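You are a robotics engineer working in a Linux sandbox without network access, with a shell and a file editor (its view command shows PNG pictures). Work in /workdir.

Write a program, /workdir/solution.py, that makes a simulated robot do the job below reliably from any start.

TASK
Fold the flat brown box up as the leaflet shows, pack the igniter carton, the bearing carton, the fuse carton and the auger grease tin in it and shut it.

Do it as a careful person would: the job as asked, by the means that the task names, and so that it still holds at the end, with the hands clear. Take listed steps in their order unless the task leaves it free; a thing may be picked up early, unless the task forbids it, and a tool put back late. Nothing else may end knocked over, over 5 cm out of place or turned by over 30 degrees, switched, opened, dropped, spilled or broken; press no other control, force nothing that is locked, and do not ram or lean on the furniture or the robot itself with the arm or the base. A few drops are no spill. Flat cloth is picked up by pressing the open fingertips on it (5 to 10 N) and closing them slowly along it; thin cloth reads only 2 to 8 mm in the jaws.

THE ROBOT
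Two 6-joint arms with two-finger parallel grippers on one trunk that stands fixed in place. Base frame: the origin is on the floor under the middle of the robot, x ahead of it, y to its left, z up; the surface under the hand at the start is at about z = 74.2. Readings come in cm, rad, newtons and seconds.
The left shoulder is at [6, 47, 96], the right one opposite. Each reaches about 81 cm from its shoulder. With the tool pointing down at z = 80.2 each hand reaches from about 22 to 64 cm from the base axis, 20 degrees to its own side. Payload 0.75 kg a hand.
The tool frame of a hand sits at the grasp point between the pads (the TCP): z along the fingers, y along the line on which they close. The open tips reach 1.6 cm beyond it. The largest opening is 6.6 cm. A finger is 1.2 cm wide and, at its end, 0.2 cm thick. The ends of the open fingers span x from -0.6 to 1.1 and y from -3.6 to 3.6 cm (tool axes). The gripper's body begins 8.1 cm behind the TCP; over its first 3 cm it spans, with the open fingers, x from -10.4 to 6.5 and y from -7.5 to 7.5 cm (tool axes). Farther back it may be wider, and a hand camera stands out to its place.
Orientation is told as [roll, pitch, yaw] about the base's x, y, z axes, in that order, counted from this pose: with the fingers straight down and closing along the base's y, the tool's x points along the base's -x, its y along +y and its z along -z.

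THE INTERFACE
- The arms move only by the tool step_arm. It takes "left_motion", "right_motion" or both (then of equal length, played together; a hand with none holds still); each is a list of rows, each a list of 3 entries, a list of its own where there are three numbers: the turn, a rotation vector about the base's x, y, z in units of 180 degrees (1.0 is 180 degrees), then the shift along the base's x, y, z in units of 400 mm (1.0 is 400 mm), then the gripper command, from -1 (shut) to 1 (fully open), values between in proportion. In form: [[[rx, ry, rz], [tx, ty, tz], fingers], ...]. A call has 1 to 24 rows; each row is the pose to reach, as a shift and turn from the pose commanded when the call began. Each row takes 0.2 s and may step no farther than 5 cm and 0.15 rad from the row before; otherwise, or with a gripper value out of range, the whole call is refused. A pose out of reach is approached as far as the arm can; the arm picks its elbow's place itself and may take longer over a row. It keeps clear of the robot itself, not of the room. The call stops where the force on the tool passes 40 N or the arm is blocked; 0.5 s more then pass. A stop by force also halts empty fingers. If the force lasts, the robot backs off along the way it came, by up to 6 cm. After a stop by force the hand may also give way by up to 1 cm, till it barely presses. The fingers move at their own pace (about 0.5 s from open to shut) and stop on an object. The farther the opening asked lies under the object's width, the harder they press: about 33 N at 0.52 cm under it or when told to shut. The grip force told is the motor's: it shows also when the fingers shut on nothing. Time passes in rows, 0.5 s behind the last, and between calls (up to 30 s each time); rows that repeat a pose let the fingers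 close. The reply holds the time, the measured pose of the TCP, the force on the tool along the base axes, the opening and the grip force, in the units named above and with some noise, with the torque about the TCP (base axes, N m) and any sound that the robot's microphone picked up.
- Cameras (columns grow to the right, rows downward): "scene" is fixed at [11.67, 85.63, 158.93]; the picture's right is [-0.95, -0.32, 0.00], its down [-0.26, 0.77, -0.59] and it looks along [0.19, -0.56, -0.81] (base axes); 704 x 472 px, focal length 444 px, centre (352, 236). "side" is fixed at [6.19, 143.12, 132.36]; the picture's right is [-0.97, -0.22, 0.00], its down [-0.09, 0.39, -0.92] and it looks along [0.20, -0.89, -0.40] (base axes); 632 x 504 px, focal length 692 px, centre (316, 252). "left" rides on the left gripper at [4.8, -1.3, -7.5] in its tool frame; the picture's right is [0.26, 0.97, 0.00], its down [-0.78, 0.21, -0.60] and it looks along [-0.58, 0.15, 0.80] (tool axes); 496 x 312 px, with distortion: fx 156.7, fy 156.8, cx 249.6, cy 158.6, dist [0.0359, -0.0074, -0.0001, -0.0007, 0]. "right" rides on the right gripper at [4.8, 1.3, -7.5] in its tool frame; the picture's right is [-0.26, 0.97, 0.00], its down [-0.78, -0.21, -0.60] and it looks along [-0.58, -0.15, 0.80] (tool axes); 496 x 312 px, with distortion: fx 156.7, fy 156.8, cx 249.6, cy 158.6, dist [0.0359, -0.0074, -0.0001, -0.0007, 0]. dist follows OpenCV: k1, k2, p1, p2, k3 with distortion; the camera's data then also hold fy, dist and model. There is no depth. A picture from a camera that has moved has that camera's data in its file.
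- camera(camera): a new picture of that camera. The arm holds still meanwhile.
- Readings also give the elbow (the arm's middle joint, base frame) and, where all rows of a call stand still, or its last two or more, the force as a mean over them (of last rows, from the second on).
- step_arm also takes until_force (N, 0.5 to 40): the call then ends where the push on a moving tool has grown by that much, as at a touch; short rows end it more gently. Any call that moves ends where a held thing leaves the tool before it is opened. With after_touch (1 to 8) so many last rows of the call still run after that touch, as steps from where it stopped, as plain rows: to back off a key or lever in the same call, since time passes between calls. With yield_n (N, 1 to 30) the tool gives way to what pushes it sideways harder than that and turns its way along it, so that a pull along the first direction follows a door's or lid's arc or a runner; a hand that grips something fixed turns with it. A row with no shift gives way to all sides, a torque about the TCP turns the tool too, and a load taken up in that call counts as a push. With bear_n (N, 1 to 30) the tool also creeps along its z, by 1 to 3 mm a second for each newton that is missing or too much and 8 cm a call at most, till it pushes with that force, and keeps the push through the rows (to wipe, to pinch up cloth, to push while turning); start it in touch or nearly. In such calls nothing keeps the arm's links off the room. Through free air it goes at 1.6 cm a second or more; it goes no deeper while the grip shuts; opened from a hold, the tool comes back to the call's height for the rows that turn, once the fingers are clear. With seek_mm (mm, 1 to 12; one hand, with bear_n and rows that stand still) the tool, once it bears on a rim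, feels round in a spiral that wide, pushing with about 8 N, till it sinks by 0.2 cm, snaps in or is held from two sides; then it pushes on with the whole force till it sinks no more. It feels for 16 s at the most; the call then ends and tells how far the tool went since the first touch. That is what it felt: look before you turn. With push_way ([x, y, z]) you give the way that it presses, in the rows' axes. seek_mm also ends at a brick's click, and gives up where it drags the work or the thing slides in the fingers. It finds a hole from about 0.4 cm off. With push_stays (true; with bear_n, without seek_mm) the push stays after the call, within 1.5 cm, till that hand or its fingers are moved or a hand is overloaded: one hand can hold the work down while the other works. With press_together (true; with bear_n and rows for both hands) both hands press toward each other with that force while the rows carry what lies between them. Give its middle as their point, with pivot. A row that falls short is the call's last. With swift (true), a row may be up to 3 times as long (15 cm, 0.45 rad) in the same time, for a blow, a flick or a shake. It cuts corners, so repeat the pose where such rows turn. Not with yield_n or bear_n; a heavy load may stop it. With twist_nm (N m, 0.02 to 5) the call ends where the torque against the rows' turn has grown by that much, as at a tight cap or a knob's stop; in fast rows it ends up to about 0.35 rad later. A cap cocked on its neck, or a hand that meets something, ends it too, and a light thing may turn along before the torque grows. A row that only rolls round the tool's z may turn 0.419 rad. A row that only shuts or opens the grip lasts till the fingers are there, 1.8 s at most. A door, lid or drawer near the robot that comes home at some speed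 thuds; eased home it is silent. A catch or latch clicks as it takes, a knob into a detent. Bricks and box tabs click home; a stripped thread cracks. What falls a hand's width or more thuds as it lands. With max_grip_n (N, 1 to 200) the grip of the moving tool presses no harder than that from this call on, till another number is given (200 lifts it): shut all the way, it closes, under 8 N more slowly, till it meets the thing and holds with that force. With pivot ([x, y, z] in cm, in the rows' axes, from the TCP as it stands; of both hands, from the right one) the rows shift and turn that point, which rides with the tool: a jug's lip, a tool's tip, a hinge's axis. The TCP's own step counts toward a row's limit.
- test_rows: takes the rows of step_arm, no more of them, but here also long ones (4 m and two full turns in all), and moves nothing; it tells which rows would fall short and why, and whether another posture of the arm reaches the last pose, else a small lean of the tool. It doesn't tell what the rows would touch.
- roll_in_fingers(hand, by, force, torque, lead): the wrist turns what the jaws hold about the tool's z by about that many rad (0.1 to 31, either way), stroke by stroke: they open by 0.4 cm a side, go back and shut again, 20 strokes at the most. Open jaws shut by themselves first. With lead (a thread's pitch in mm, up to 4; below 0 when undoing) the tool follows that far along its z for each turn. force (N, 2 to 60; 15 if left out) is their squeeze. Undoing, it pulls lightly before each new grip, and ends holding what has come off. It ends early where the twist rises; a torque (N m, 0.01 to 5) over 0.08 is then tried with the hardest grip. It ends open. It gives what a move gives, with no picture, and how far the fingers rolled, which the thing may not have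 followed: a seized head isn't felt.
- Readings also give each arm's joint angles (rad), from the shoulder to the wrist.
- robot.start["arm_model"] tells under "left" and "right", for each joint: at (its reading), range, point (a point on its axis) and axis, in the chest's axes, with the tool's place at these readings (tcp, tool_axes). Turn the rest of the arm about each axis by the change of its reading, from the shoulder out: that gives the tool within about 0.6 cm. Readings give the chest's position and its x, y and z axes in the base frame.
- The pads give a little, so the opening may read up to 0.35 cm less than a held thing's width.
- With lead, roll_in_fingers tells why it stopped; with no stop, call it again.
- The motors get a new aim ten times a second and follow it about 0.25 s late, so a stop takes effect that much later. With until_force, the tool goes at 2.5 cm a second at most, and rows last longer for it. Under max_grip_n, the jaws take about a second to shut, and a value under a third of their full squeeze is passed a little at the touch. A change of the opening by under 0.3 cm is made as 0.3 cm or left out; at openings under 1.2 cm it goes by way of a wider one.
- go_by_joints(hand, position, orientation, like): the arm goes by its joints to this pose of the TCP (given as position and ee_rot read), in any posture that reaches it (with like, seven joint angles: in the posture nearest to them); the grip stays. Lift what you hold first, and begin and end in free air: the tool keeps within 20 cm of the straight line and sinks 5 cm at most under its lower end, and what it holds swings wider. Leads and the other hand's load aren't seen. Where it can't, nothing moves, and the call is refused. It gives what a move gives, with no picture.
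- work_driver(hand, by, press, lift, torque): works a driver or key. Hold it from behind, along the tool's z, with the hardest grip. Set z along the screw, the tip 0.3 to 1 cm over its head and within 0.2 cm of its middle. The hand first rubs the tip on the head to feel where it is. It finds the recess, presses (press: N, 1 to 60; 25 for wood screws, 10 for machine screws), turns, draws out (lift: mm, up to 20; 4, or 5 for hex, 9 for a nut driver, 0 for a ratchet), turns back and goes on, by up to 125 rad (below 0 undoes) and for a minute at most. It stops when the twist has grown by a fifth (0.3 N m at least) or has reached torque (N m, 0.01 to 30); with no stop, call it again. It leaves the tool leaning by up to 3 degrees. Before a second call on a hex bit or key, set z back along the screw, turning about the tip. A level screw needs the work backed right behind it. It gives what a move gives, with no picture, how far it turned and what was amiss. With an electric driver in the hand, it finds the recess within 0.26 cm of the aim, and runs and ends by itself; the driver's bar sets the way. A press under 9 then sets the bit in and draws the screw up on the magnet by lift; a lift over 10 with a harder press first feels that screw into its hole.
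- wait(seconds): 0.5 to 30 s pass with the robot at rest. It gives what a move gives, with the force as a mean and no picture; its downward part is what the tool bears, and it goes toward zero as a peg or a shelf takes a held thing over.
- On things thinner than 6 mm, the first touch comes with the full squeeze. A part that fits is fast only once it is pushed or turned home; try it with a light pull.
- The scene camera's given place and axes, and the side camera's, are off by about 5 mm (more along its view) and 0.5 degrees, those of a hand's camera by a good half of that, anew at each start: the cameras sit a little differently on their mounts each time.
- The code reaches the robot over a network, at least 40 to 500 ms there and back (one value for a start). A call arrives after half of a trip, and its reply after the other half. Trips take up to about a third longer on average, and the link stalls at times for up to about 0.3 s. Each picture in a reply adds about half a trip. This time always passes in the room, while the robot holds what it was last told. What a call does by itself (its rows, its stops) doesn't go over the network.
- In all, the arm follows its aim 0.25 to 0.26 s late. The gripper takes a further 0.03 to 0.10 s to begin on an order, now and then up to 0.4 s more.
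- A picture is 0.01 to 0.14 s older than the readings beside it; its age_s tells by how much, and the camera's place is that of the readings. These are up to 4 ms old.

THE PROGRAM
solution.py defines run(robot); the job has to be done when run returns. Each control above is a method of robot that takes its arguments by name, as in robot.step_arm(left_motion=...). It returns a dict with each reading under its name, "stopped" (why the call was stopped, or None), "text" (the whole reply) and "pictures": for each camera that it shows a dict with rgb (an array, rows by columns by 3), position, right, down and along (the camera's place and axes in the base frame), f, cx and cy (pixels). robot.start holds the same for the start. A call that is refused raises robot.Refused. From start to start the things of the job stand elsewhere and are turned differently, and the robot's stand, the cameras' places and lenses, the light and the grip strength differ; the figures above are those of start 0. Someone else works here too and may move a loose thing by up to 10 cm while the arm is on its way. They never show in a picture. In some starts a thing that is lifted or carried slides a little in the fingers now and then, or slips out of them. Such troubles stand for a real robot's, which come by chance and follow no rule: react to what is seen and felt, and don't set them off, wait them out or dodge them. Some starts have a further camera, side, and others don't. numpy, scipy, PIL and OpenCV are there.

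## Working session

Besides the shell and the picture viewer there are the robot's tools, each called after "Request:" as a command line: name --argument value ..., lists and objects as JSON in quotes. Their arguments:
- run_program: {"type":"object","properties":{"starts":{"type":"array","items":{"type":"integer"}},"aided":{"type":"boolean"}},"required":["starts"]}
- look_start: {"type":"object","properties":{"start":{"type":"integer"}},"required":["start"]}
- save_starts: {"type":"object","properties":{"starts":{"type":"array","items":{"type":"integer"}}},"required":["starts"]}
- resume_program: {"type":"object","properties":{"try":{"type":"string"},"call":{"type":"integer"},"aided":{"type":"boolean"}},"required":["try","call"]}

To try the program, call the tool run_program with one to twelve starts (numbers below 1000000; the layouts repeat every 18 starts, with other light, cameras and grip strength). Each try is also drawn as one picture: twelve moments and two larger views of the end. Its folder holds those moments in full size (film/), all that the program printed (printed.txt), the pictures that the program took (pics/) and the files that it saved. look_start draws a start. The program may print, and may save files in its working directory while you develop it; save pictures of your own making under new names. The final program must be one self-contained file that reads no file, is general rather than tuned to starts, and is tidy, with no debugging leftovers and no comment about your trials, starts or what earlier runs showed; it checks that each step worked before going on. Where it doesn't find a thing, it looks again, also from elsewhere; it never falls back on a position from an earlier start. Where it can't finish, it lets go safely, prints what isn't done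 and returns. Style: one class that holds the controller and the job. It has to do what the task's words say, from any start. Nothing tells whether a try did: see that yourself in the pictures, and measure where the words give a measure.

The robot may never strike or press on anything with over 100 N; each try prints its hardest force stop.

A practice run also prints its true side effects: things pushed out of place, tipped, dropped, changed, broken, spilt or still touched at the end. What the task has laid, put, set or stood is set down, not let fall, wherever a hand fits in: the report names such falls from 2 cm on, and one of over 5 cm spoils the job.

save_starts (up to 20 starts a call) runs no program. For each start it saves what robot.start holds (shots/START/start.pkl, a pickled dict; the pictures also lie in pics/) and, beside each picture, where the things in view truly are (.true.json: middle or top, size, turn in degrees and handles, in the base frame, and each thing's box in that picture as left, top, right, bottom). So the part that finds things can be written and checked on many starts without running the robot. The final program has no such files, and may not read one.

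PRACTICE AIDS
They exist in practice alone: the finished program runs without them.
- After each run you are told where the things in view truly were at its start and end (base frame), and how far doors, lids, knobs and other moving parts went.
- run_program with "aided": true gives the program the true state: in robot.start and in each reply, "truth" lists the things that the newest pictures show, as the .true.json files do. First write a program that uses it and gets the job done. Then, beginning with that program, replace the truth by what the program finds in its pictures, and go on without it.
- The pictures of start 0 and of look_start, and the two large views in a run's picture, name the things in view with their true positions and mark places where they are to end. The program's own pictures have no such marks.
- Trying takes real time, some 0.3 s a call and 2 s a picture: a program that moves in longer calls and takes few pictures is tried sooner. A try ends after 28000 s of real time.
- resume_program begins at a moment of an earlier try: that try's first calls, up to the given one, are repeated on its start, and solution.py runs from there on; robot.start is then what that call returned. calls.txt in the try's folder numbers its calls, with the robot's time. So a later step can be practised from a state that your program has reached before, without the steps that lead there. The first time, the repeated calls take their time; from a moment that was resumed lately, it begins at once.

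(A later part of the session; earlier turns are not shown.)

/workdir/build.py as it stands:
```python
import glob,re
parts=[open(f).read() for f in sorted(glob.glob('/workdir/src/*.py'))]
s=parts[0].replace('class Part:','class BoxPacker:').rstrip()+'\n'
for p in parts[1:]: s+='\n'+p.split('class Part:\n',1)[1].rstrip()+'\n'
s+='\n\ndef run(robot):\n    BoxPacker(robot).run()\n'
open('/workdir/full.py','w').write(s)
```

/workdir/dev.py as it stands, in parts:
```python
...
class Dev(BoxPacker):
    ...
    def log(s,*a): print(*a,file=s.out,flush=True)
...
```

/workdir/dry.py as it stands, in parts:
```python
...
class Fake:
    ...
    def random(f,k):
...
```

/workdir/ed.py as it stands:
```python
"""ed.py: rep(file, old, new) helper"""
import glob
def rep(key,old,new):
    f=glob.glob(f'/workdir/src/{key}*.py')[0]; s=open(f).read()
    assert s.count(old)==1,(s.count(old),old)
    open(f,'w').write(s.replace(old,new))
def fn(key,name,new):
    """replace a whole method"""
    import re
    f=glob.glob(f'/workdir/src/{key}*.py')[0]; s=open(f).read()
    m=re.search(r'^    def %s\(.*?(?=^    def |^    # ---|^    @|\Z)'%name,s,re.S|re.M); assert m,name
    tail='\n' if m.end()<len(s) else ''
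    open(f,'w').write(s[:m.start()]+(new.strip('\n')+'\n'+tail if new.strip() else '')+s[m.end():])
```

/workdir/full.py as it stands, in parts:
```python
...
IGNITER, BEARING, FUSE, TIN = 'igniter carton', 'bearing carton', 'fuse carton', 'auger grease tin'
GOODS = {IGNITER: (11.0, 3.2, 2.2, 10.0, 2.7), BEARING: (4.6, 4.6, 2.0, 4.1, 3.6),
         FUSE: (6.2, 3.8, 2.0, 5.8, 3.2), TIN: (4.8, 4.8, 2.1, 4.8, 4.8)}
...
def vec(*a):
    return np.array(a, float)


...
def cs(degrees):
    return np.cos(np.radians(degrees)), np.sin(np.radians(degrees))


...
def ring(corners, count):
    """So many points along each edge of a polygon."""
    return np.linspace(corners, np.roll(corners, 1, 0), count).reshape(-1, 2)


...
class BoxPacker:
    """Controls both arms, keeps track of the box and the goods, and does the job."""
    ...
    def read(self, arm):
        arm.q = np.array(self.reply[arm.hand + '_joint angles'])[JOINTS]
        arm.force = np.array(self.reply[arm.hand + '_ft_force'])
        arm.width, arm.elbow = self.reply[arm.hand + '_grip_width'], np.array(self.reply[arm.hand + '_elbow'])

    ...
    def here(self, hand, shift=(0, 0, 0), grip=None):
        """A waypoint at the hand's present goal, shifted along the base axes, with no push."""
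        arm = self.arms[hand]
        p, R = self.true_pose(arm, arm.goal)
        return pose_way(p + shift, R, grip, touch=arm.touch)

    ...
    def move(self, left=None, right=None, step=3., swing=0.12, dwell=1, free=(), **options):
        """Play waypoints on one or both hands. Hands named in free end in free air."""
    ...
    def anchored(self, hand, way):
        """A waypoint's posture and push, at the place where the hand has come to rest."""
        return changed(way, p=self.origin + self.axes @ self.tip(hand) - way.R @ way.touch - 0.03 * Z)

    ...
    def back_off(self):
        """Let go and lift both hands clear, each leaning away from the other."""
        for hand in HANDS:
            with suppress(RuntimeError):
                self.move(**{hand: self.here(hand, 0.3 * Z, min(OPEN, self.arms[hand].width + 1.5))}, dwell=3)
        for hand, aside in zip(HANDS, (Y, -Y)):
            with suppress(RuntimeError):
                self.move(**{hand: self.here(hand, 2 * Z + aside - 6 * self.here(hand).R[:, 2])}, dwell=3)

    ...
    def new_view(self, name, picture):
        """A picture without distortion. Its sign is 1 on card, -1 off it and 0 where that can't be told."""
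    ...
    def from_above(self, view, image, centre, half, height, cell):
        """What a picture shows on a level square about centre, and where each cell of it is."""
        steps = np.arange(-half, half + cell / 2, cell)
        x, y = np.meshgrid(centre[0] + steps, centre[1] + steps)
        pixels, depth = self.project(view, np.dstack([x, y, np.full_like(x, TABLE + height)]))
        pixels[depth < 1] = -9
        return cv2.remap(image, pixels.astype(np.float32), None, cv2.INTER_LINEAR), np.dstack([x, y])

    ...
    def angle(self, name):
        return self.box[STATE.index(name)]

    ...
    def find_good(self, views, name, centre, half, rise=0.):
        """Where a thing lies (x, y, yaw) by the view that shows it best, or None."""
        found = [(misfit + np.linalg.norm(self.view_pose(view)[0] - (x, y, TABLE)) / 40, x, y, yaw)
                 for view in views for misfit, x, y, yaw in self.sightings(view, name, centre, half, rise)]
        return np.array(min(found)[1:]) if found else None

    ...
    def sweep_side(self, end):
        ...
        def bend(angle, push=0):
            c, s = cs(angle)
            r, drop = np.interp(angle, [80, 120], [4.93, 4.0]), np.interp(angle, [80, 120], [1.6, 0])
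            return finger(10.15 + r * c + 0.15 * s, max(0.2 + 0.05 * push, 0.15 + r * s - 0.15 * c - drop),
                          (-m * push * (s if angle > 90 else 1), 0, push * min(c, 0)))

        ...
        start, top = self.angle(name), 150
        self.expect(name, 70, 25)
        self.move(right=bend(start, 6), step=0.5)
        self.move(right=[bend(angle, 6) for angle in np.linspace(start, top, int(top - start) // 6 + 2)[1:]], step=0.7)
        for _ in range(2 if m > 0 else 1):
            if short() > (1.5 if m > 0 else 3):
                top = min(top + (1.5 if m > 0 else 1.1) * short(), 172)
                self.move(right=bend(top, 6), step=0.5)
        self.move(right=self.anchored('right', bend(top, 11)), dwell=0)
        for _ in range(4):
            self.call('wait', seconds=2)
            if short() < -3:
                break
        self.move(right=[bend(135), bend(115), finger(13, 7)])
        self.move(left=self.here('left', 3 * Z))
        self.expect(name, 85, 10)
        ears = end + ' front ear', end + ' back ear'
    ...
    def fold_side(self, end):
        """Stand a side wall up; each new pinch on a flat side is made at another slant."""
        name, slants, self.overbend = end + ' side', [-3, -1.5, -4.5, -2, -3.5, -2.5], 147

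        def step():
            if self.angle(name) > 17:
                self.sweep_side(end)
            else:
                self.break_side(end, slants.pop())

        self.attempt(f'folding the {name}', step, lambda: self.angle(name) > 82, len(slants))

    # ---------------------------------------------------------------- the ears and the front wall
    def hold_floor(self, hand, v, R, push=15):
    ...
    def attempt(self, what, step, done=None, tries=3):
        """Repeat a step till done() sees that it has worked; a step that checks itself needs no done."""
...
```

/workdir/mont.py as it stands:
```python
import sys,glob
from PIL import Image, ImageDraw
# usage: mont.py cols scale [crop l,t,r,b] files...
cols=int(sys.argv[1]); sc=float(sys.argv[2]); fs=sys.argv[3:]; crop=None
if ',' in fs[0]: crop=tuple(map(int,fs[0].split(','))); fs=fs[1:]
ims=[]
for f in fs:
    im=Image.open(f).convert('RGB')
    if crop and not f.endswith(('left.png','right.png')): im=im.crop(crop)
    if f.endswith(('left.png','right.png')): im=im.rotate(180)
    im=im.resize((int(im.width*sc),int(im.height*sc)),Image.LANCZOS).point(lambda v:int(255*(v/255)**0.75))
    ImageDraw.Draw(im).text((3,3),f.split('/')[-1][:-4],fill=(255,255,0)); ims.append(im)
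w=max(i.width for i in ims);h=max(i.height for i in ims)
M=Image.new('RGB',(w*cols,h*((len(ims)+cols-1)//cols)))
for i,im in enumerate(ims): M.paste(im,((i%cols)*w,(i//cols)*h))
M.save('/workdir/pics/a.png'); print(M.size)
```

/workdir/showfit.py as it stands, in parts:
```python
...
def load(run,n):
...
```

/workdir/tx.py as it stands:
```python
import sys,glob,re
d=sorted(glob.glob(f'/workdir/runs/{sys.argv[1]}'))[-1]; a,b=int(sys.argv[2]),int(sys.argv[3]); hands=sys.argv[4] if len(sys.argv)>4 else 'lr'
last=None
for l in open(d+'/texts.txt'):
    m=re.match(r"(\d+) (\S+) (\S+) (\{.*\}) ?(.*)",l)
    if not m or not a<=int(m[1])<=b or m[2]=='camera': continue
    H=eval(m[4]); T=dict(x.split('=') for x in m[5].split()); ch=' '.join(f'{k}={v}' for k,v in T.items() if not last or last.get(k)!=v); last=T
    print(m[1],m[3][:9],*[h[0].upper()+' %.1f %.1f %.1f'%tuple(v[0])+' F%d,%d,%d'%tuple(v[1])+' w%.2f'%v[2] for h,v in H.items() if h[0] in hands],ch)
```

```bash
cd /workdir && for r in 081_start127 081_start126 081_start122 081_start123; do n=$(grep -n "wait" runs/$r/texts.txt | sed -n 5p | cut -d: -f2 | cut -d' ' -f1); echo $r; python3 tx.py $r $((n-4)) $((n+4)) r; done
```

```text
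081_start127
183 play R -14.4 -4.4 0.8 F-8,-6,3 w6.61 x=39.8 y=4.9 fS=82.4 fFE=-9.4 fBE=-9.4 nS=25.8
184 play R -7.4 -4.4 2.4 F-13,-11,13 w6.61 x=39.9 y=5 nS=142 nFE=-13.9 nBE=-13.9
185 play R -7.3 -4.4 2.2 F-12,-11,16 w6.61 nS=146 nFE=-25.7 nBE=-25.7
186 play R -7.3 -4.4 2.3 F0,5,6 w6.61 nS=145 nFE=-26.5 nBE=-26.4
187 step R -7.4 -4.4 2.3 F-1,5,4 w6.61 nS=144 nFE=-22.7 nBE=-22.7
188 step R -7.4 -4.3 2.4 F-2,4,5 w6.61 nS=143 nFE=-21.6 nBE=-21.5
189 step R -7.4 -4.4 2.3 F-1,5,5 w6.61 nFE=-20.6 nBE=-20.6
190 step R -7.4 -4.4 2.4 F-2,5,2 w6.61 nS=142 nFE=-19.8 nBE=-19.8
191 play R -13.1 -4.7 6.6 F2,3,-3 w6.59 nS=83.4 nFE=-10 nBE=-10
081_start126
232 play R -14.5 -4.4 0.8 F-9,-7,3 w6.60 x=40 y=5 fS=86.8 fFE=-13 fBE=-13 nS=26.6
233 play R -7.4 -4.4 2.4 F-12,-10,11 w6.60 y=5.1 nS=142 nFE=-13.6 nBE=-13.6
234 play R -7.2 -4.5 2.2 F-12,-14,15 w6.60 x=40.1 nS=146 nFE=-25.8 nBE=-25.8
235 play R -7.3 -4.5 2.2 F-1,8,4 w6.60 nS=145 nFE=-26.7 nBE=-26.7
236 step R -7.3 -4.5 2.3 F-3,6,4 w6.60 nS=144 nFE=-24 nBE=-24
237 step R -7.3 -4.5 2.3 F-3,6,3 w6.60 nFE=-23 nBE=-23
238 step R -7.4 -4.5 2.4 F-3,4,4 w6.60 nS=143 nFE=-22.1 nBE=-22.1
239 step R -7.4 -4.5 2.4 F-3,4,3 w6.60 nFE=-21.4 nBE=-21.4
240 play R -13.1 -4.6 6.9 F4,4,-2 w6.60 nS=84.1 nFE=-10.2 nBE=-10.2
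081_start122
193 play R -14.5 -4.4 0.7 F-11,-7,5 w6.60 x=39.9 yaw=6.67 fS=82.9 fFE=-10.4 fBE=-10.4 nS=26.6
194 play R -7.3 -4.5 2.4 F-13,-12,13 w6.60 x=40.1 yaw=6.96 nS=143 nFE=-17.1 nBE=-17.1
195 play R -7.1 -4.5 2.1 F-14,-12,17 w6.60 nS=148 nFE=-31 nBE=-31
196 play R -7.1 -4.4 2.2 F-1,4,6 w6.60 nS=149 nFE=-38.1 nBE=-38.1
197 step R -7.1 -4.5 2.2 F-2,3,6 w6.60 nS=148 nFE=-37.4 nBE=-37.3
198 step R -7.1 -4.4 2.2 F-1,5,6 w6.60 nFE=-36.3 nBE=-36.2
199 step R -7.1 -4.5 2.2 F-3,3,6 w6.60 nFE=-35 nBE=-35
200 step R -7.1 -4.5 2.2 F-3,3,5 w6.60 nS=147 nFE=-33.9 nBE=-33.9
201 play R -12.9 -4.7 6.8 F4,4,-2 w6.60 nS=87.3 nFE=-17.5 nBE=-17.5
081_start123
207 play R -14.5 -4.5 0.7 F-11,-6,4 w6.59 x=40.7 y=3.1 yaw=6.17 fS=86.6 fFE=-13.1 fBE=-13.1 nS=25.6
208 play R -7.2 -4.5 2.3 F-13,-10,12 w6.59 x=40.8 y=3.2 yaw=6.96 nS=143 nFE=-15.8 nBE=-15.8
209 play R -7.1 -4.4 2.2 F-12,-11,12 w6.59 nS=146 nFE=-24.3 nBE=-24.3
210 play R -7.1 -4.4 2.0 F-4,2,17 w6.59 nS=148 nFE=-31.6 nBE=-31.5
211 step R -7.0 -4.5 2.0 F-4,3,13 w6.59 nS=149 nFE=-38.1 nBE=-38.1
212 step R -7.0 -4.5 2.0 F-2,4,13 w6.59 nS=150 nFE=-40.7 nBE=-40.7
213 step R -7.0 -4.5 1.9 F-3,5,12 w6.59 nFE=-42.4 nBE=-42.4
214 play R -13.0 -4.6 6.9 F4,4,-2 w6.59 nS=88.8 nFE=-20.4 nBE=-20.4
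215 play R -13.1 -4.6 6.8 F3,4,-1 w6.59 x=40.5 y=3.4
```

```bash
cd /workdir && python3 tx.py 081_start112 266 291; echo; python3 tx.py 081_start110 372 380; echo;  python3 tx.py 081_start129 198 236
```

```text
269 play L 0.0 3.9 1.1 F-3,2,2 w0.00 R -0.7 -12.4 22.3 F1,1,-2 w6.60 x=35.5 y=8.2 FW=29.5 IW=1 fS=82.9 fFE=84.1 fBE=-9.9 nS=81.9 nFE=85 nBE=-10
270 play L -0.1 4.0 0.2 F-5,5,9 w0.00 R -0.7 -12.4 22.3 F0,1,-1 w6.60 fS=82.8 fFE=84
271 play L -0.1 3.9 0.2 F4,-4,15 w0.00 R -0.7 -12.4 22.3 F1,2,-2 w6.60 
272 play L -0.1 4.0 0.2 F4,-5,18 w0.00 R 0.1 -21.1 7.4 F1,1,2 w1.56 
276 play L -0.0 4.2 0.2 F3,-5,19 w0.00 R -0.2 -21.3 3.2 F1,0,2 w1.56 
277 play L -0.1 4.2 0.2 F3,-2,19 w0.00 R 0.0 -9.2 9.5 F-3,-6,0 w1.52 y=8.3 FW=84.7 WT=6.1 IW=5.2 fS=81.9 fFE=88.6 nS=81.6 nFE=88.5
278 play L -0.1 4.2 0.2 F4,-3,18 w0.00 R -0.0 -4.7 5.6 F0,1,7 w5.08 x=35.4 FW=88.8 WT=66.9 IW=21.6 fS=84.8 fFE=96 nS=84.8 nFE=96
279 play L -0.1 4.2 0.2 F3,-4,18 w0.00 R -0.1 -5.4 2.0 F-2,-2,6 w4.32 FW=88.3 WT=97.3 IW=44 fS=90.1 fFE=89.8 nS=90.1 nFE=89.8
280 play L -0.1 4.2 0.2 F3,-4,18 w0.00 R -0.1 -6.4 0.9 F-4,-3,5 w3.16 FW=88.8 WT=97.4 IW=61.4 fFE=89.5 nFE=89.5
281 play L -0.1 4.2 0.2 F4,-5,14 w0.00 R -0.2 -6.6 0.9 F-2,0,5 w2.58 y=8.2 FW=88.7 WT=96.9 IW=62.2
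282 play L -0.1 4.2 0.2 F3,-5,15 w0.00 R -0.3 -7.1 1.0 F6,16,0 w2.04 y=8.1 FW=88.6 WT=84.6 IW=80 fS=89.8 nS=89.8
283 play L -0.1 4.2 0.2 F3,-5,17 w0.00 R -0.2 -7.8 1.0 F2,10,-3 w1.40 FW=89.2 WT=71.9 IW=101 fS=89.3 fFE=89.6 nS=89.4 nFE=89.6
284 play L -0.1 4.2 0.2 F1,-4,20 w0.00 R -0.2 -8.0 1.1 F1,8,-7 w0.82 y=8.2 FW=90 WT=69.8 IW=110 fS=88.6 nS=88.9
285 play L -0.1 4.2 0.2 F2,-4,19 w0.00 R -0.2 -8.0 1.0 F5,10,-7 w0.88 
286 play L -0.1 4.2 0.2 F2,-4,17 w0.00 R -0.2 -8.0 0.7 F0,5,11 w0.88 FW=89.6 WT=80.2 IW=100 fS=88.7
287 play L -0.1 4.2 0.2 F2,-4,19 w0.00 R 0.2 -8.7 0.8 F1,1,-2 w2.58 FW=89.5 WT=80 IW=99 nS=88.8
288 play L 0.0 4.3 0.2 F0,0,0 w0.86 R 0.2 -8.6 0.8 F0,0,0 w2.58 x=35.2
289 play L 0.0 4.3 0.2 F0,0,-1 w0.86 R 0.4 -8.5 2.2 F0,-1,-2 w4.08 
290 play L 0.4 8.1 7.9 F4,-4,-2 w1.46 R 0.4 -8.5 2.3 F0,0,-2 w4.08 x=35.1
291 play L 0.3 8.1 7.9 F3,-3,-2 w1.46 R 0.8 -9.1 10.8 F3,4,-1 w4.08 

372 play L -0.0 4.1 0.1 F1,-2,22 w0.00 R 0.0 -8.9 6.9 F-1,0,-3 w2.58 x=34.9 y=7.3 yaw=1.07 FW=89.6 WT=75.2 IW=104 fS=89.5 fFE=89.6 fBE=-6.6 nS=89.8 nFE=89.6 nBE=-14.7
373 play L 0.0 4.1 0.1 F1,-2,22 w0.00 R 0.1 -8.4 6.4 F-2,-3,0 w0.00 WT=75.6 IW=103 fS=89.4
374 play L 0.0 4.1 0.1 F3,-4,20 w0.00 R -0.0 -8.4 5.3 F1,0,17 w0.00 FW=90.5 WT=83.2 IW=95.9 fS=88.9 fFE=90.8 nS=89.5 nFE=90.1
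375 play L 0.0 4.1 0.1 F2,-4,19 w0.00 R -0.1 -8.5 5.2 F5,6,26 w0.00 FW=89.8 WT=92.6 IW=86.6 fS=89.5 fFE=89.6 nFE=89.6
376 play L 0.0 4.1 0.1 F0,-1,24 w0.00 R -0.1 -8.4 6.7 F0,0,-3 w0.00 FW=89.4 WT=92.8 IW=86.4
377 play L -0.1 4.1 0.2 F-1,1,0 w1.10 R 0.0 -8.4 6.8 F2,3,1 w0.00 
378 play L -0.1 4.1 0.2 F-1,0,1 w0.49 R 0.4 -8.0 8.4 F0,0,-2 w1.50 
379 play L 0.5 8.0 7.9 F3,-2,-2 w1.50 R 0.5 -8.0 8.5 F0,2,-2 w1.50 
380 play L 0.5 8.0 7.9 F4,-3,-2 w1.50 R 0.4 -9.0 16.5 F0,0,-2 w1.50 

198 play L -9.3 6.1 0.4 F2,-3,20 w5.74 R -9.5 -6.2 0.3 F1,4,19 w5.96 x=38.9 y=4.8 yaw=-1.07 fS=86.9 fFE=-12.7 fBE=-12.7
199 play L -9.4 6.1 0.4 F1,-4,22 w5.70 R -9.5 -6.2 0.3 F0,5,18 w5.85 nS=8.5
200 play L -9.3 6.2 0.4 F1,-5,22 w6.55 R -9.4 -6.2 0.3 F-1,3,19 w5.81 nS=8.3
201 play L -9.3 6.1 0.4 F0,-2,3 w6.55 R -9.4 -6.2 0.3 F-2,2,22 w5.81 
202 play L -9.3 6.1 0.4 F0,0,20 w6.59 R -9.4 -6.2 0.3 F1,4,18 w5.81 
203 play L -9.3 6.2 0.4 F4,-1,19 w5.62 R -9.5 -6.2 0.3 F0,3,19 w5.81 
204 play L -9.3 6.2 0.4 F2,0,22 w5.62 R -9.5 -6.2 0.2 F0,2,25 w6.51 
205 play L -9.2 6.1 0.5 F0,1,21 w5.62 R -9.5 -6.1 0.4 F0,3,2 w6.59 
206 play L -9.2 6.1 0.5 F2,0,23 w5.62 R -9.5 -6.2 0.3 F3,6,13 w6.59 nS=8.2
207 play L -9.3 6.1 0.5 F1,1,18 w5.62 R -9.6 -6.4 0.3 F0,2,17 w5.40 nS=8.3
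208 play L -9.5 6.1 0.5 F0,-1,18 w5.59 R -10.2 -6.2 0.4 F-5,-4,16 w4.66 nS=20.5
209 play L -9.3 6.1 0.5 F-4,3,18 w5.44 R -10.5 -6.2 0.4 F-5,-4,13 w4.44 nS=37.1
210 play L -9.4 6.1 0.5 F-2,0,3 w5.07 R -10.4 -6.3 0.4 F-4,-3,14 w4.40 x=39.1 y=4.7 yaw=-1.07 nS=36.7
211 play L -9.0 6.0 0.5 F-1,1,1 w6.59 R -10.3 -6.3 0.5 F0,0,0 w4.70 x=39.3 y=4.6 yaw=-1.86 nS=14.5
212 play L -8.8 5.7 1.7 F3,-4,-2 w6.59 R -10.3 -6.3 0.5 F1,1,1 w4.44 
213 play L -8.9 5.7 1.8 F3,-4,-2 w6.59 R -10.2 -5.8 1.8 F0,0,-3 w5.96 x=39.5 y=4.7
214 play L -6.2 6.7 9.2 F0,0,-2 w6.59 R -10.1 -5.9 1.8 F1,1,-3 w5.96 
215 play L -6.1 6.6 9.3 F0,0,-2 w6.59 R -7.6 -9.1 9.2 F2,4,-2 w5.96 
216 play L 0.2 14.7 22.6 F4,-4,1 w6.59 R -0.5 -11.4 23.3 F1,2,-2 w6.59 
221 play L -9.0 5.9 4.7 F0,-2,1 w6.59 R -9.1 -6.1 4.2 F0,1,2 w6.59 
225 play L -9.0 5.9 1.9 F1,-2,1 w6.59 R -9.3 -5.7 1.9 F-2,-2,2 w6.59 
226 play L -9.0 6.1 0.9 F1,0,1 w6.59 R -9.1 -6.0 1.0 F0,0,1 w6.59 
227 play L -9.1 6.1 0.5 F-1,3,15 w6.59 R -9.2 -6.2 0.4 F-5,-15,16 w6.59 
228 play L -9.2 6.2 0.5 F4,-6,21 w6.51 R -9.2 -6.3 0.3 F4,4,22 w6.51 
229 play L -9.6 6.2 0.5 F-2,-5,22 w5.37 R -9.8 -6.3 0.3 F-3,5,18 w5.62 x=39 yaw=-2.15 fS=86.8
230 play L -9.8 6.3 0.4 F-4,0,22 w5.14 R -9.9 -6.3 0.3 F-4,2,19 w5.37 x=38.9 nS=24.5
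231 play L -9.6 6.2 0.5 F5,-2,1 w6.36 R -9.9 -6.3 0.2 F-1,-4,8 w5.29 x=39.1 y=4.6 yaw=-2.93 nS=24.4
232 play L -9.3 5.9 1.4 F2,-4,-3 w6.59 R -10.0 -6.2 0.4 F-2,-1,4 w4.40 x=39.5 y=4.7 yaw=-1.86 nS=17.3
233 play L -9.3 5.9 1.4 F2,-4,-2 w6.59 R -9.8 -6.0 1.5 F1,3,-2 w5.88 yaw=-2.15 nS=15.3
234 play L -8.6 6.9 9.5 F-1,1,-3 w6.59 R -9.8 -5.9 1.5 F1,3,-4 w5.88 
235 play L -8.5 6.8 9.5 F-1,0,-2 w6.59 R -9.2 -9.5 9.0 F3,4,-2 w5.88 
236 play L -0.1 14.6 22.5 F0,-1,-3 w6.59 R -0.4 -11.5 23.6 F1,-1,-3 w6.59 
```

```bash
cd /workdir && python3 - <<'EOF'
from ed import *
rep('4','''self.anchored('right', bend(top, 11)), dwell=0)''','''self.anchored('right', bend(top, 11)))''')
rep('4','''lambda: self.angle(name) > 82, len(slants))''','''lambda: self.angle(name) > 82, len(slants))
        if self.angle(name) < 85:
            self.attempt(f'straightening the {name}', step)''')
rep('1','''                self.move(**{hand: self.here(hand, 0.3 * Z, min(OPEN, self.arms[hand].width + 1.5))}, dwell=3)''',
'''                grips = None, None, min(OPEN, self.arms[hand].width + 1.5)
                self.move(**{hand: [self.here(hand, 0.3 * Z, grip) for grip in grips]}, dwell=3)''')
EOF
cat > pic_of.py <<'EOF'
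"""file of the picture taken in call n of a run"""
import glob,sys
def pic_of(run,n):
    k=sum(1 for l in open(f'runs/{run}/calls.txt') if 'camera' in l and int(l.split()[0])<=n)
    fs=[f for f in sorted(glob.glob(f'runs/{run}/pics/*.png'),key=lambda f:int(f.split('/')[-1].split('_')[0])) if '/000_' not in f]
    return fs[k-1]
if __name__=='__main__':
    print(*[pic_of('081_start'+a.split(':')[0],int(a.split(':')[1])) for a in sys.argv[1:]])
EOF
python3 mont.py 3 0.9 $(python3 pic_of.py 121:46 121:611 129:16 123:560 125:547 120:603)
```

```text
(1338, 560)
```

View /workdir/pics/a.png

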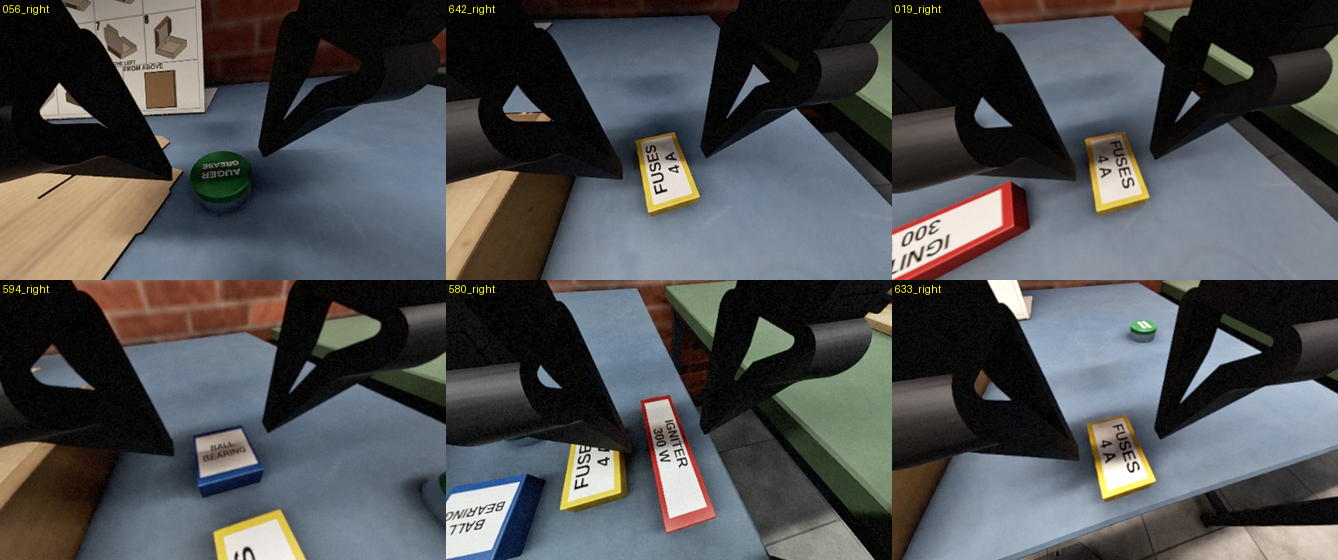

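```bash
cd /workdir && python3 build.py && cat > low.py <<'EOF'
import re,glob,json,pickle,sys
from dev import *
from pic_of import pic_of
from PIL import Image
class R: start=pickle.load(open('shots/4/start.pkl','rb'))
cases=[]
for d in sorted(glob.glob('runs/081_*')):
    st=pickle.load(open(sorted(glob.glob(d+'/state_*.pkl'))[0],'rb'))
    for m in re.finditer(r'MISS (\d+) (.*) z(\S+) \[(.*?)\] None \[(.*)\]',open(d+'/log.txt').read()):
        f=pic_of(d[5:],int(m[1])); J=json.load(open(f[:-4]+'.json')); J['rgb']=np.array(Image.open(f).convert('RGB'))
        s=BoxPacker(R); s.cameras['right'].gains=st['cameras']['right'].gains
        v=s.new_view('right',J); pose=(np.array(J['position']),np.column_stack([J[k] for k in('right','down','along')]))
        cases.append((d[-3:]+':'+m[1],m[2],np.array(m[4].split(),float),eval(m[5]),v.K,v.rgb,pose))
for f in sorted(glob.glob('runs/080_*/low_*.pkl')):
    name,b,T,z,cam,K,rgb,pose=pickle.load(open(f,'rb'))
    cases.append((f[14:-4],name,b,T,K,rgb.astype('f4'),pose))
pickle.dump(cases,open('low.pkl','wb'))
EOF
python3 low.py; cat > low2.py <<'EOF'
from dev import *
class R: start=pickle.load(open('shots/4/start.pkl','rb'))
s=BoxPacker(R); s.view_pose=lambda v,c=0:v.pose
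G=eval(sys.argv[1])
for tag,name,b,T,K,rgb,pose in pickle.load(open('low.pkl','rb')):
    o=[s.find_good([SimpleNamespace(K=K,rgb=rgb*np.float32(g),pose=pose)],name,b,17,0) for g in G]
    if any(x is None for x in o) or any(np.abs(x[:2]-T[:2]).max()>1.2 for x in o): print(tag,name[:4],*[None if x is None else (x[:2]-T[:2]).round(1) for x in o])
EOF
python3 low2.py "(1,1.4,2,3)"
```

```text
120:581 bear None [-0.3 -0.5] [-0.3 -0.5] [-0.3 -0.5]
120:603 fuse None None None None
120:609 fuse None None None None
121:16 bear None None None None
121:46 auge None [-0.4  0.6] [-0.4  0.6] [-0.4  0.6]
121:52 auge None None [-0.6  0.7] [-0.6  0.7]
121:611 fuse None None None None
121:617 fuse None None None None
129:16 fuse None None None None
129:22 fuse None None None None
129:649 bear None [0.2 0.2] [0.2 0.2] [0.2 0.2]
129:671 fuse None None None None
129:677 fuse None None None None
1/low_14 igni None None None None
110/low_23 fuse [ 0.3 -0.2] [ 0.3 -0.1] None None
12/low_15 igni [-0.5 -0.6] [-0.5 -0.7] None None
12/low_17 igni None None None None
12/low_29 fuse [-0.6 -0.5] [-0.6 -0.6] None None
12/low_31 fuse [-0.7 -0.7] [-0.7 -0.7] None None
13/low_23 fuse [-0.   0.2] [-0.   0.2] None [0.  0.3]
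13/low_25 fuse [-0.3  0.2] None None None
14/low_20 bear None None None None
15/low_14 igni [ 0.1 -0. ] [0.1 0.1] None None
15/low_18 bear [0.2 0. ] [0.2 0. ] [0.2 0. ] None
15/low_22 fuse [ 0.  -0.1] [ 0.  -0.1] [ 0.  -0.1] None
16/low_23 fuse [-0.  -0.3] [-0.  -0.3] [ 0.  -0.3] None
17/low_14 igni None None None None
17/low_23 bear None None None None
17/low_27 fuse None None None None
3/low_24 fuse [0.1 0.3] [0.1 0.3] None None
3/low_26 fuse [-0.   0.3] [0.5 0.2] None None
4/low_15 igni None None None None
4/low_23 fuse None [ 0.  -0.1] None None
4/low_25 fuse [ 0.  -0.4] [ 0.  -0.4] [-0.  -0.4] None
5/low_23 fuse [-0.3 -0.1] [-0.3 -0.1] None None
5/low_25 fuse [-0.3 -0. ] [-0.2 -0. ] [12.3  5.4] None
```

```bash
cd /workdir && sed -i "s/rgb.astype('f4'),pose))/rgb.astype('f4'),pose)) if 0 else 0/" low.py && python3 low.py && cat > low3.py <<'EOF'
from dev import *
class R: start=pickle.load(open('shots/4/start.pkl','rb'))
s=BoxPacker(R); s.view_pose=lambda v,c=0:v.pose
ims=[]
for tag,name,b,T,K,rgb0,pose in pickle.load(open('low.pkl','rb')):
    v=SimpleNamespace(K=K,rgb=rgb0,pose=pose); cell=.12; size=GOODS[name][3:]
    rgb,places=s.from_above(v,v.rgb,b,6,GOODS[name][2],cell); ims.append(cv2.resize(rgb,None,fx=2,fy=2))
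    red,green,blue=rgb.transpose(2,0,1)+8
    image = green - np.maximum(red, blue) if name == TIN else rgb.min(2)
    image = cv2.morphologyEx(image, cv2.MORPH_CLOSE, np.ones((5, 5)))
    masks = [(image > level, level) for level in (range(4, 70, 4) if name == TIN else range(40, 250, 10))]
    if name != TIN:
        tint = {IGNITER: red / green, BEARING: blue / red, FUSE: green / blue}[name]
        masks += [((tint < level) & (green > 30), round(level,2)) for level in np.geomspace(1.08, 1.55, 12)]
    o=[]
    for mask,l in masks:
        for contour in cv2.findContours(mask.astype(np.uint8), cv2.RETR_LIST, cv2.CHAIN_APPROX_NONE)[0]:
            middle, sides, yaw = cv2.minAreaRect(contour)
            if min(sides) * cell < 1.5: continue
            full = (cv2.contourArea(contour) + cv2.contourArea(cv2.convexHull(contour))) / 2 / np.prod(sides)
            m = np.abs(np.sort(sides)[::-1] * cell - size).sum()+4 * abs(full - (0.785 if name == TIN else 0.95))
            boxes = (cv2.boxPoints((middle, np.add(sides, margin / cell), yaw)) for margin in (0.36, -0.6))
            rim, label = (tuple(ring(box, 12).round().astype(int).clip(0, len(rgb) - 1).T[::-1]) for box in boxes)
            o.append((round(m,2),l,(np.sort(sides)[::-1]*cell).round(1).tolist(),round(full,2),np.median(rgb[rim],0).round().tolist(),np.median(rgb[label],0).round().tolist()))
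    print(tag,name[:4],min(o) if o else None)
while len(ims)%6: ims.append(ims[0]*0)
cv2.imwrite('pics/a.png',np.vstack([np.hstack(ims[i:i+6]) for i in range(0,len(ims),6)])[...,::-1])
EOF
python3 low3.py
```

```text
120:581 bear (np.float64(0.17), np.float64(1.12), [4.2, 3.5], np.float64(0.94), [15.0, 25.0, 48.0], [156.0, 137.0, 128.0])
120:603 fuse (np.float64(0.44), np.float64(1.55), [5.6, 3.0], np.float64(0.94), [136.0, 94.0, 39.0], [140.0, 120.0, 107.0])
120:609 fuse (np.float64(0.43), np.float64(1.55), [5.6, 3.0], np.float64(0.95), [131.0, 93.0, 38.0], [138.0, 120.0, 104.0])
121:16 bear (np.float64(1.27), 60, [4.2, 3.3], np.float64(0.73), [44.0, 50.0, 57.0], [64.0, 71.0, 80.0])
121:46 auge (np.float64(0.46), 4, [4.9, 4.6], np.float64(0.81), [23.0, 30.0, 40.0], [11.0, 28.0, 17.0])
121:52 auge (np.float64(0.39), 4, [4.7, 4.5], np.float64(0.79), [18.0, 25.0, 31.0], [6.0, 17.0, 7.0])
121:611 fuse (np.float64(0.78), np.float64(1.55), [5.4, 2.8], np.float64(0.96), [182.0, 138.0, 34.0], [115.0, 100.0, 86.0])
121:617 fuse (np.float64(0.74), np.float64(1.55), [5.4, 2.9], np.float64(0.95), [163.0, 116.0, 36.0], [137.0, 119.0, 103.0])
123:560 bear (np.float64(0.17), 80, [4.2, 3.6], np.float64(0.97), [30.0, 34.0, 54.0], [154.0, 136.0, 121.0])
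123:582 fuse (np.float64(0.27), 70, [5.6, 3.2], np.float64(0.93), [135.0, 98.0, 48.0], [158.0, 136.0, 116.0])
123:588 fuse (np.float64(0.24), 70, [5.6, 3.1], np.float64(0.95), [141.0, 105.0, 48.0], [155.0, 134.0, 117.0])
125:547 igni (np.float64(0.56), np.float64(1.55), [9.7, 2.4], np.float64(0.96), [142.0, 36.0, 30.0], [209.0, 187.0, 174.0])
125:553 igni (np.float64(0.59), np.float64(1.55), [9.7, 2.4], np.float64(0.96), [141.0, 38.0, 32.0], [217.0, 194.0, 181.0])
125:592 fuse (np.float64(0.39), 70, [5.6, 3.1], np.float64(0.92), [155.0, 114.0, 48.0], [182.0, 160.0, 138.0])
129:16 fuse (np.float64(0.77), np.float64(1.55), [5.4, 2.9], np.float64(0.96), [134.0, 99.0, 33.0], [117.0, 110.0, 101.0])
129:22 fuse (np.float64(0.75), np.float64(1.55), [5.4, 2.9], np.float64(0.96), [145.0, 107.0, 33.0], [126.0, 121.0, 111.0])
129:649 bear (np.float64(0.17), np.float64(1.08), [4.1, 3.5], np.float64(0.96), [22.0, 32.0, 48.0], [99.0, 88.0, 80.0])
129:671 fuse (np.float64(0.87), np.float64(1.5), [5.3, 2.9], np.float64(0.96), [118.0, 86.0, 35.0], [131.0, 118.0, 104.0])
129:677 fuse (np.float64(1.05), np.float64(1.4), [5.3, 2.8], np.float64(0.97), [138.0, 103.0, 52.0], [148.0, 135.0, 121.0])[ WARN:0@0.420] global loadsave.cpp:1063 imwrite_ Unsupported depth image for selected encoder is fallbacked to CV_8U.
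```

```bash
cd /workdir && cat > ncc.py <<'EOF'
from dev import *
import re
class R: start=pickle.load(open('shots/4/start.pkl','rb'))
from PIL import Image
s=BoxPacker(R); s.view_pose=lambda v,c=0:v.pose
pairs=[]
for d in sorted(glob.glob('runs/081_*'))+sorted(glob.glob('runs/080_*')):
    calls=[l.split()[-1] for l in open(d+'/calls.txt')]
    fs=[f for f in sorted(glob.glob(f'{d}/pics/*.png'),key=lambda f:int(f.split('/')[-1].split('_')[0])) if '/000_' not in f]
    idx=[i for i,c in enumerate(calls) if c=='camera']; F=dict(zip(idx,fs))
    def view(f):
        J=json.load(open(f[:-4]+'.json')); J['rgb']=np.array(Image.open(f).convert('RGB'))
        v=s.new_view('right',J); v.pose=(np.array(J['position']),np.column_stack([J[k] for k in('right','down','along')])); return v
    for i in idx:
        if calls[i-3:i+2]==['step_arm','camera','step_arm','camera','step_arm'] and F[i][-9:]==F[i-2][-9:]=='right.png' or calls[i-3:i+2]==['step_arm','camera','step_arm','camera','step_arm'] and F[i][-8:]==F[i-2][-8:]=='left.png':
            pa,pb=(np.array(json.load(open(F[k][:-4]+'.json'))['position']) for k in(i-2,i))
            if np.linalg.norm(pa-pb)<8 and pb[2]<90:
                a,b=view(F[i-2]),view(F[i]); J=json.load(open(F[i][:-4]+'.json'))
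                c=b.pose[0]+b.pose[1]@vec(0,.2,1)*10
                best=[(np.linalg.norm(p[:2]-c[:2]),n,p) for n in GOODS for p in [s.find_good([a],n,c,9,0)] if p is not None]
                if best: _,n,p=min(best,key=lambda x:x[0]); pairs.append((d[5:]+':%d'%(i+1),n,p,*[SimpleNamespace(K=v.K,rgb=v.rgb.astype('f2'),pose=v.pose) for v in(a,b)]))
pickle.dump(pairs,open('pairs.pkl','wb')); print(len(pairs))
EOF
python3 ncc.py; cat > ncc2.py <<'EOF'
from dev import *
class R: start=pickle.load(open('shots/4/start.pkl','rb'))
s=BoxPacker(R); s.view_pose=lambda v,c=0:v.pose
P=pickle.load(open('pairs.pkl','rb')); g=np.random.default_rng(0)
for p in P:
    for v in p[3:]: v.rgb=v.rgb.astype('f4')
for half,blur,log in((1.5,1,1),(2,1,1),(2.4,1,1),(2,2,1),(2.8,1,1),(2.4,1,0),(2.4,1,2)):
    def score(n,p,a,b,shift=0):
        A,B=(cv2.GaussianBlur(s.from_above(v,v.rgb,c,h,GOODS[n][2],.12)[0],(0,0),blur) for v,h,c in((a,half,p),(b,half+1,p+shift)))
        if log==1: A,B=np.log(A+8),np.log(B+8)
        if log==2: A,B=((x+8)/(x+8).sum(2,keepdims=True) for x in(A,B))
        return cv2.matchTemplate(B,A,cv2.TM_CCOEFF_NORMED).max()
    good=sorted((round(score(*p[1:]),2),p[0][-7:],p[1][:3]) for p in P)
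    bad=sorted(((round(score(*p[1:],vec(*cs(g.uniform(0,360)),0)*g.uniform(3,8)),2),p[1][:3]) for p in P for _ in range(3)),reverse=True)
    print(half,blur,log,'good',good[:5],good[10][0],'bad',bad[:3],bad[10][0],bad[30][0])
EOF
python3 ncc2.py
```

```text
124
1.5 1 1 good [(np.float32(0.14), 't129:52', 'bea'), (np.float32(0.19), 't121:16', 'bea'), (np.float32(0.26), '110:638', 'bea'), (np.float32(0.27), 'art3:21', 'bea'), (np.float32(0.32), 'rt12:29', 'bea')] 0.51 bad [(np.float32(0.87), 'ign'), (np.float32(0.87), 'ign'), (np.float32(0.86), 'ign')] 0.69 0.58
2 1 1 good [(np.float32(0.12), 'rt12:29', 'bea'), (np.float32(0.2), 't121:16', 'bea'), (np.float32(0.61), 't129:16', 'fus'), (np.float32(0.63), 't127:16', 'fus'), (np.float32(0.64), 'art1:24', 'fus')] 0.7 bad [(np.float32(0.94), 'ign'), (np.float32(0.93), 'ign'), (np.float32(0.92), 'ign')] 0.74 0.56
2.4 1 1 good [(np.float32(0.33), 't121:16', 'bea'), (np.float32(0.38), 'rt12:29', 'bea'), (np.float32(0.65), 't127:16', 'fus'), (np.float32(0.67), 'rt13:25', 'fus'), (np.float32(0.67), 't129:16', 'fus')] 0.78 bad [(np.float32(0.84), 'ign'), (np.float32(0.82), 'ign'), (np.float32(0.74), 'bea')] 0.63 0.56
2 2 1 good [(np.float32(0.12), 'rt12:29', 'bea'), (np.float32(0.19), 't121:16', 'bea'), (np.float32(0.57), '120:581', 'bea'), (np.float32(0.57), 'art1:24', 'fus'), (np.float32(0.59), 't129:16', 'fus')] 0.68 bad [(np.float32(0.96), 'ign'), (np.float32(0.96), 'ign'), (np.float32(0.93), 'ign')] 0.74 0.6
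2.8 1 1 good [(np.float32(0.32), 'rt12:29', 'bea'), (np.float32(0.36), 't121:16', 'bea'), (np.float32(0.57), 'rt13:25', 'fus'), (np.float32(0.68), 't127:16', 'fus'), (np.float32(0.71), 't129:16', 'fus')] 0.81 bad [(np.float32(0.84), 'ign'), (np.float32(0.76), 'ign'), (np.float32(0.68), 'bea')] 0.62 0.5
2.4 1 0 good [(np.float32(0.22), 't121:16', 'bea'), (np.float32(0.58), 'rt12:29', 'bea'), (np.float32(0.63), 'rt13:25', 'fus'), (np.float32(0.63), 't127:16', 'fus'), (np.float32(0.68), 't129:16', 'fus')] 0.76 bad [(np.float32(0.9), 'ign'), (np.float32(0.85), 'ign'), (np.float32(0.69), 'fus')] 0.6 0.51
2.4 1 2 good [(np.float32(0.09), 't121:16', 'bea'), (np.float32(0.72), 'rt15:16', 'ign'), (np.float32(0.73), 'rt12:29', 'bea'), (np.float32(0.75), 't110:25', 'fus'), (np.float32(0.77), 't110:40', 'fus')] 0.9 bad [(np.float32(0.92), 'ign'), (np.float32(0.79), 'ign'), (np.float32(0.79), 'fus')] 0.62 0.53
```

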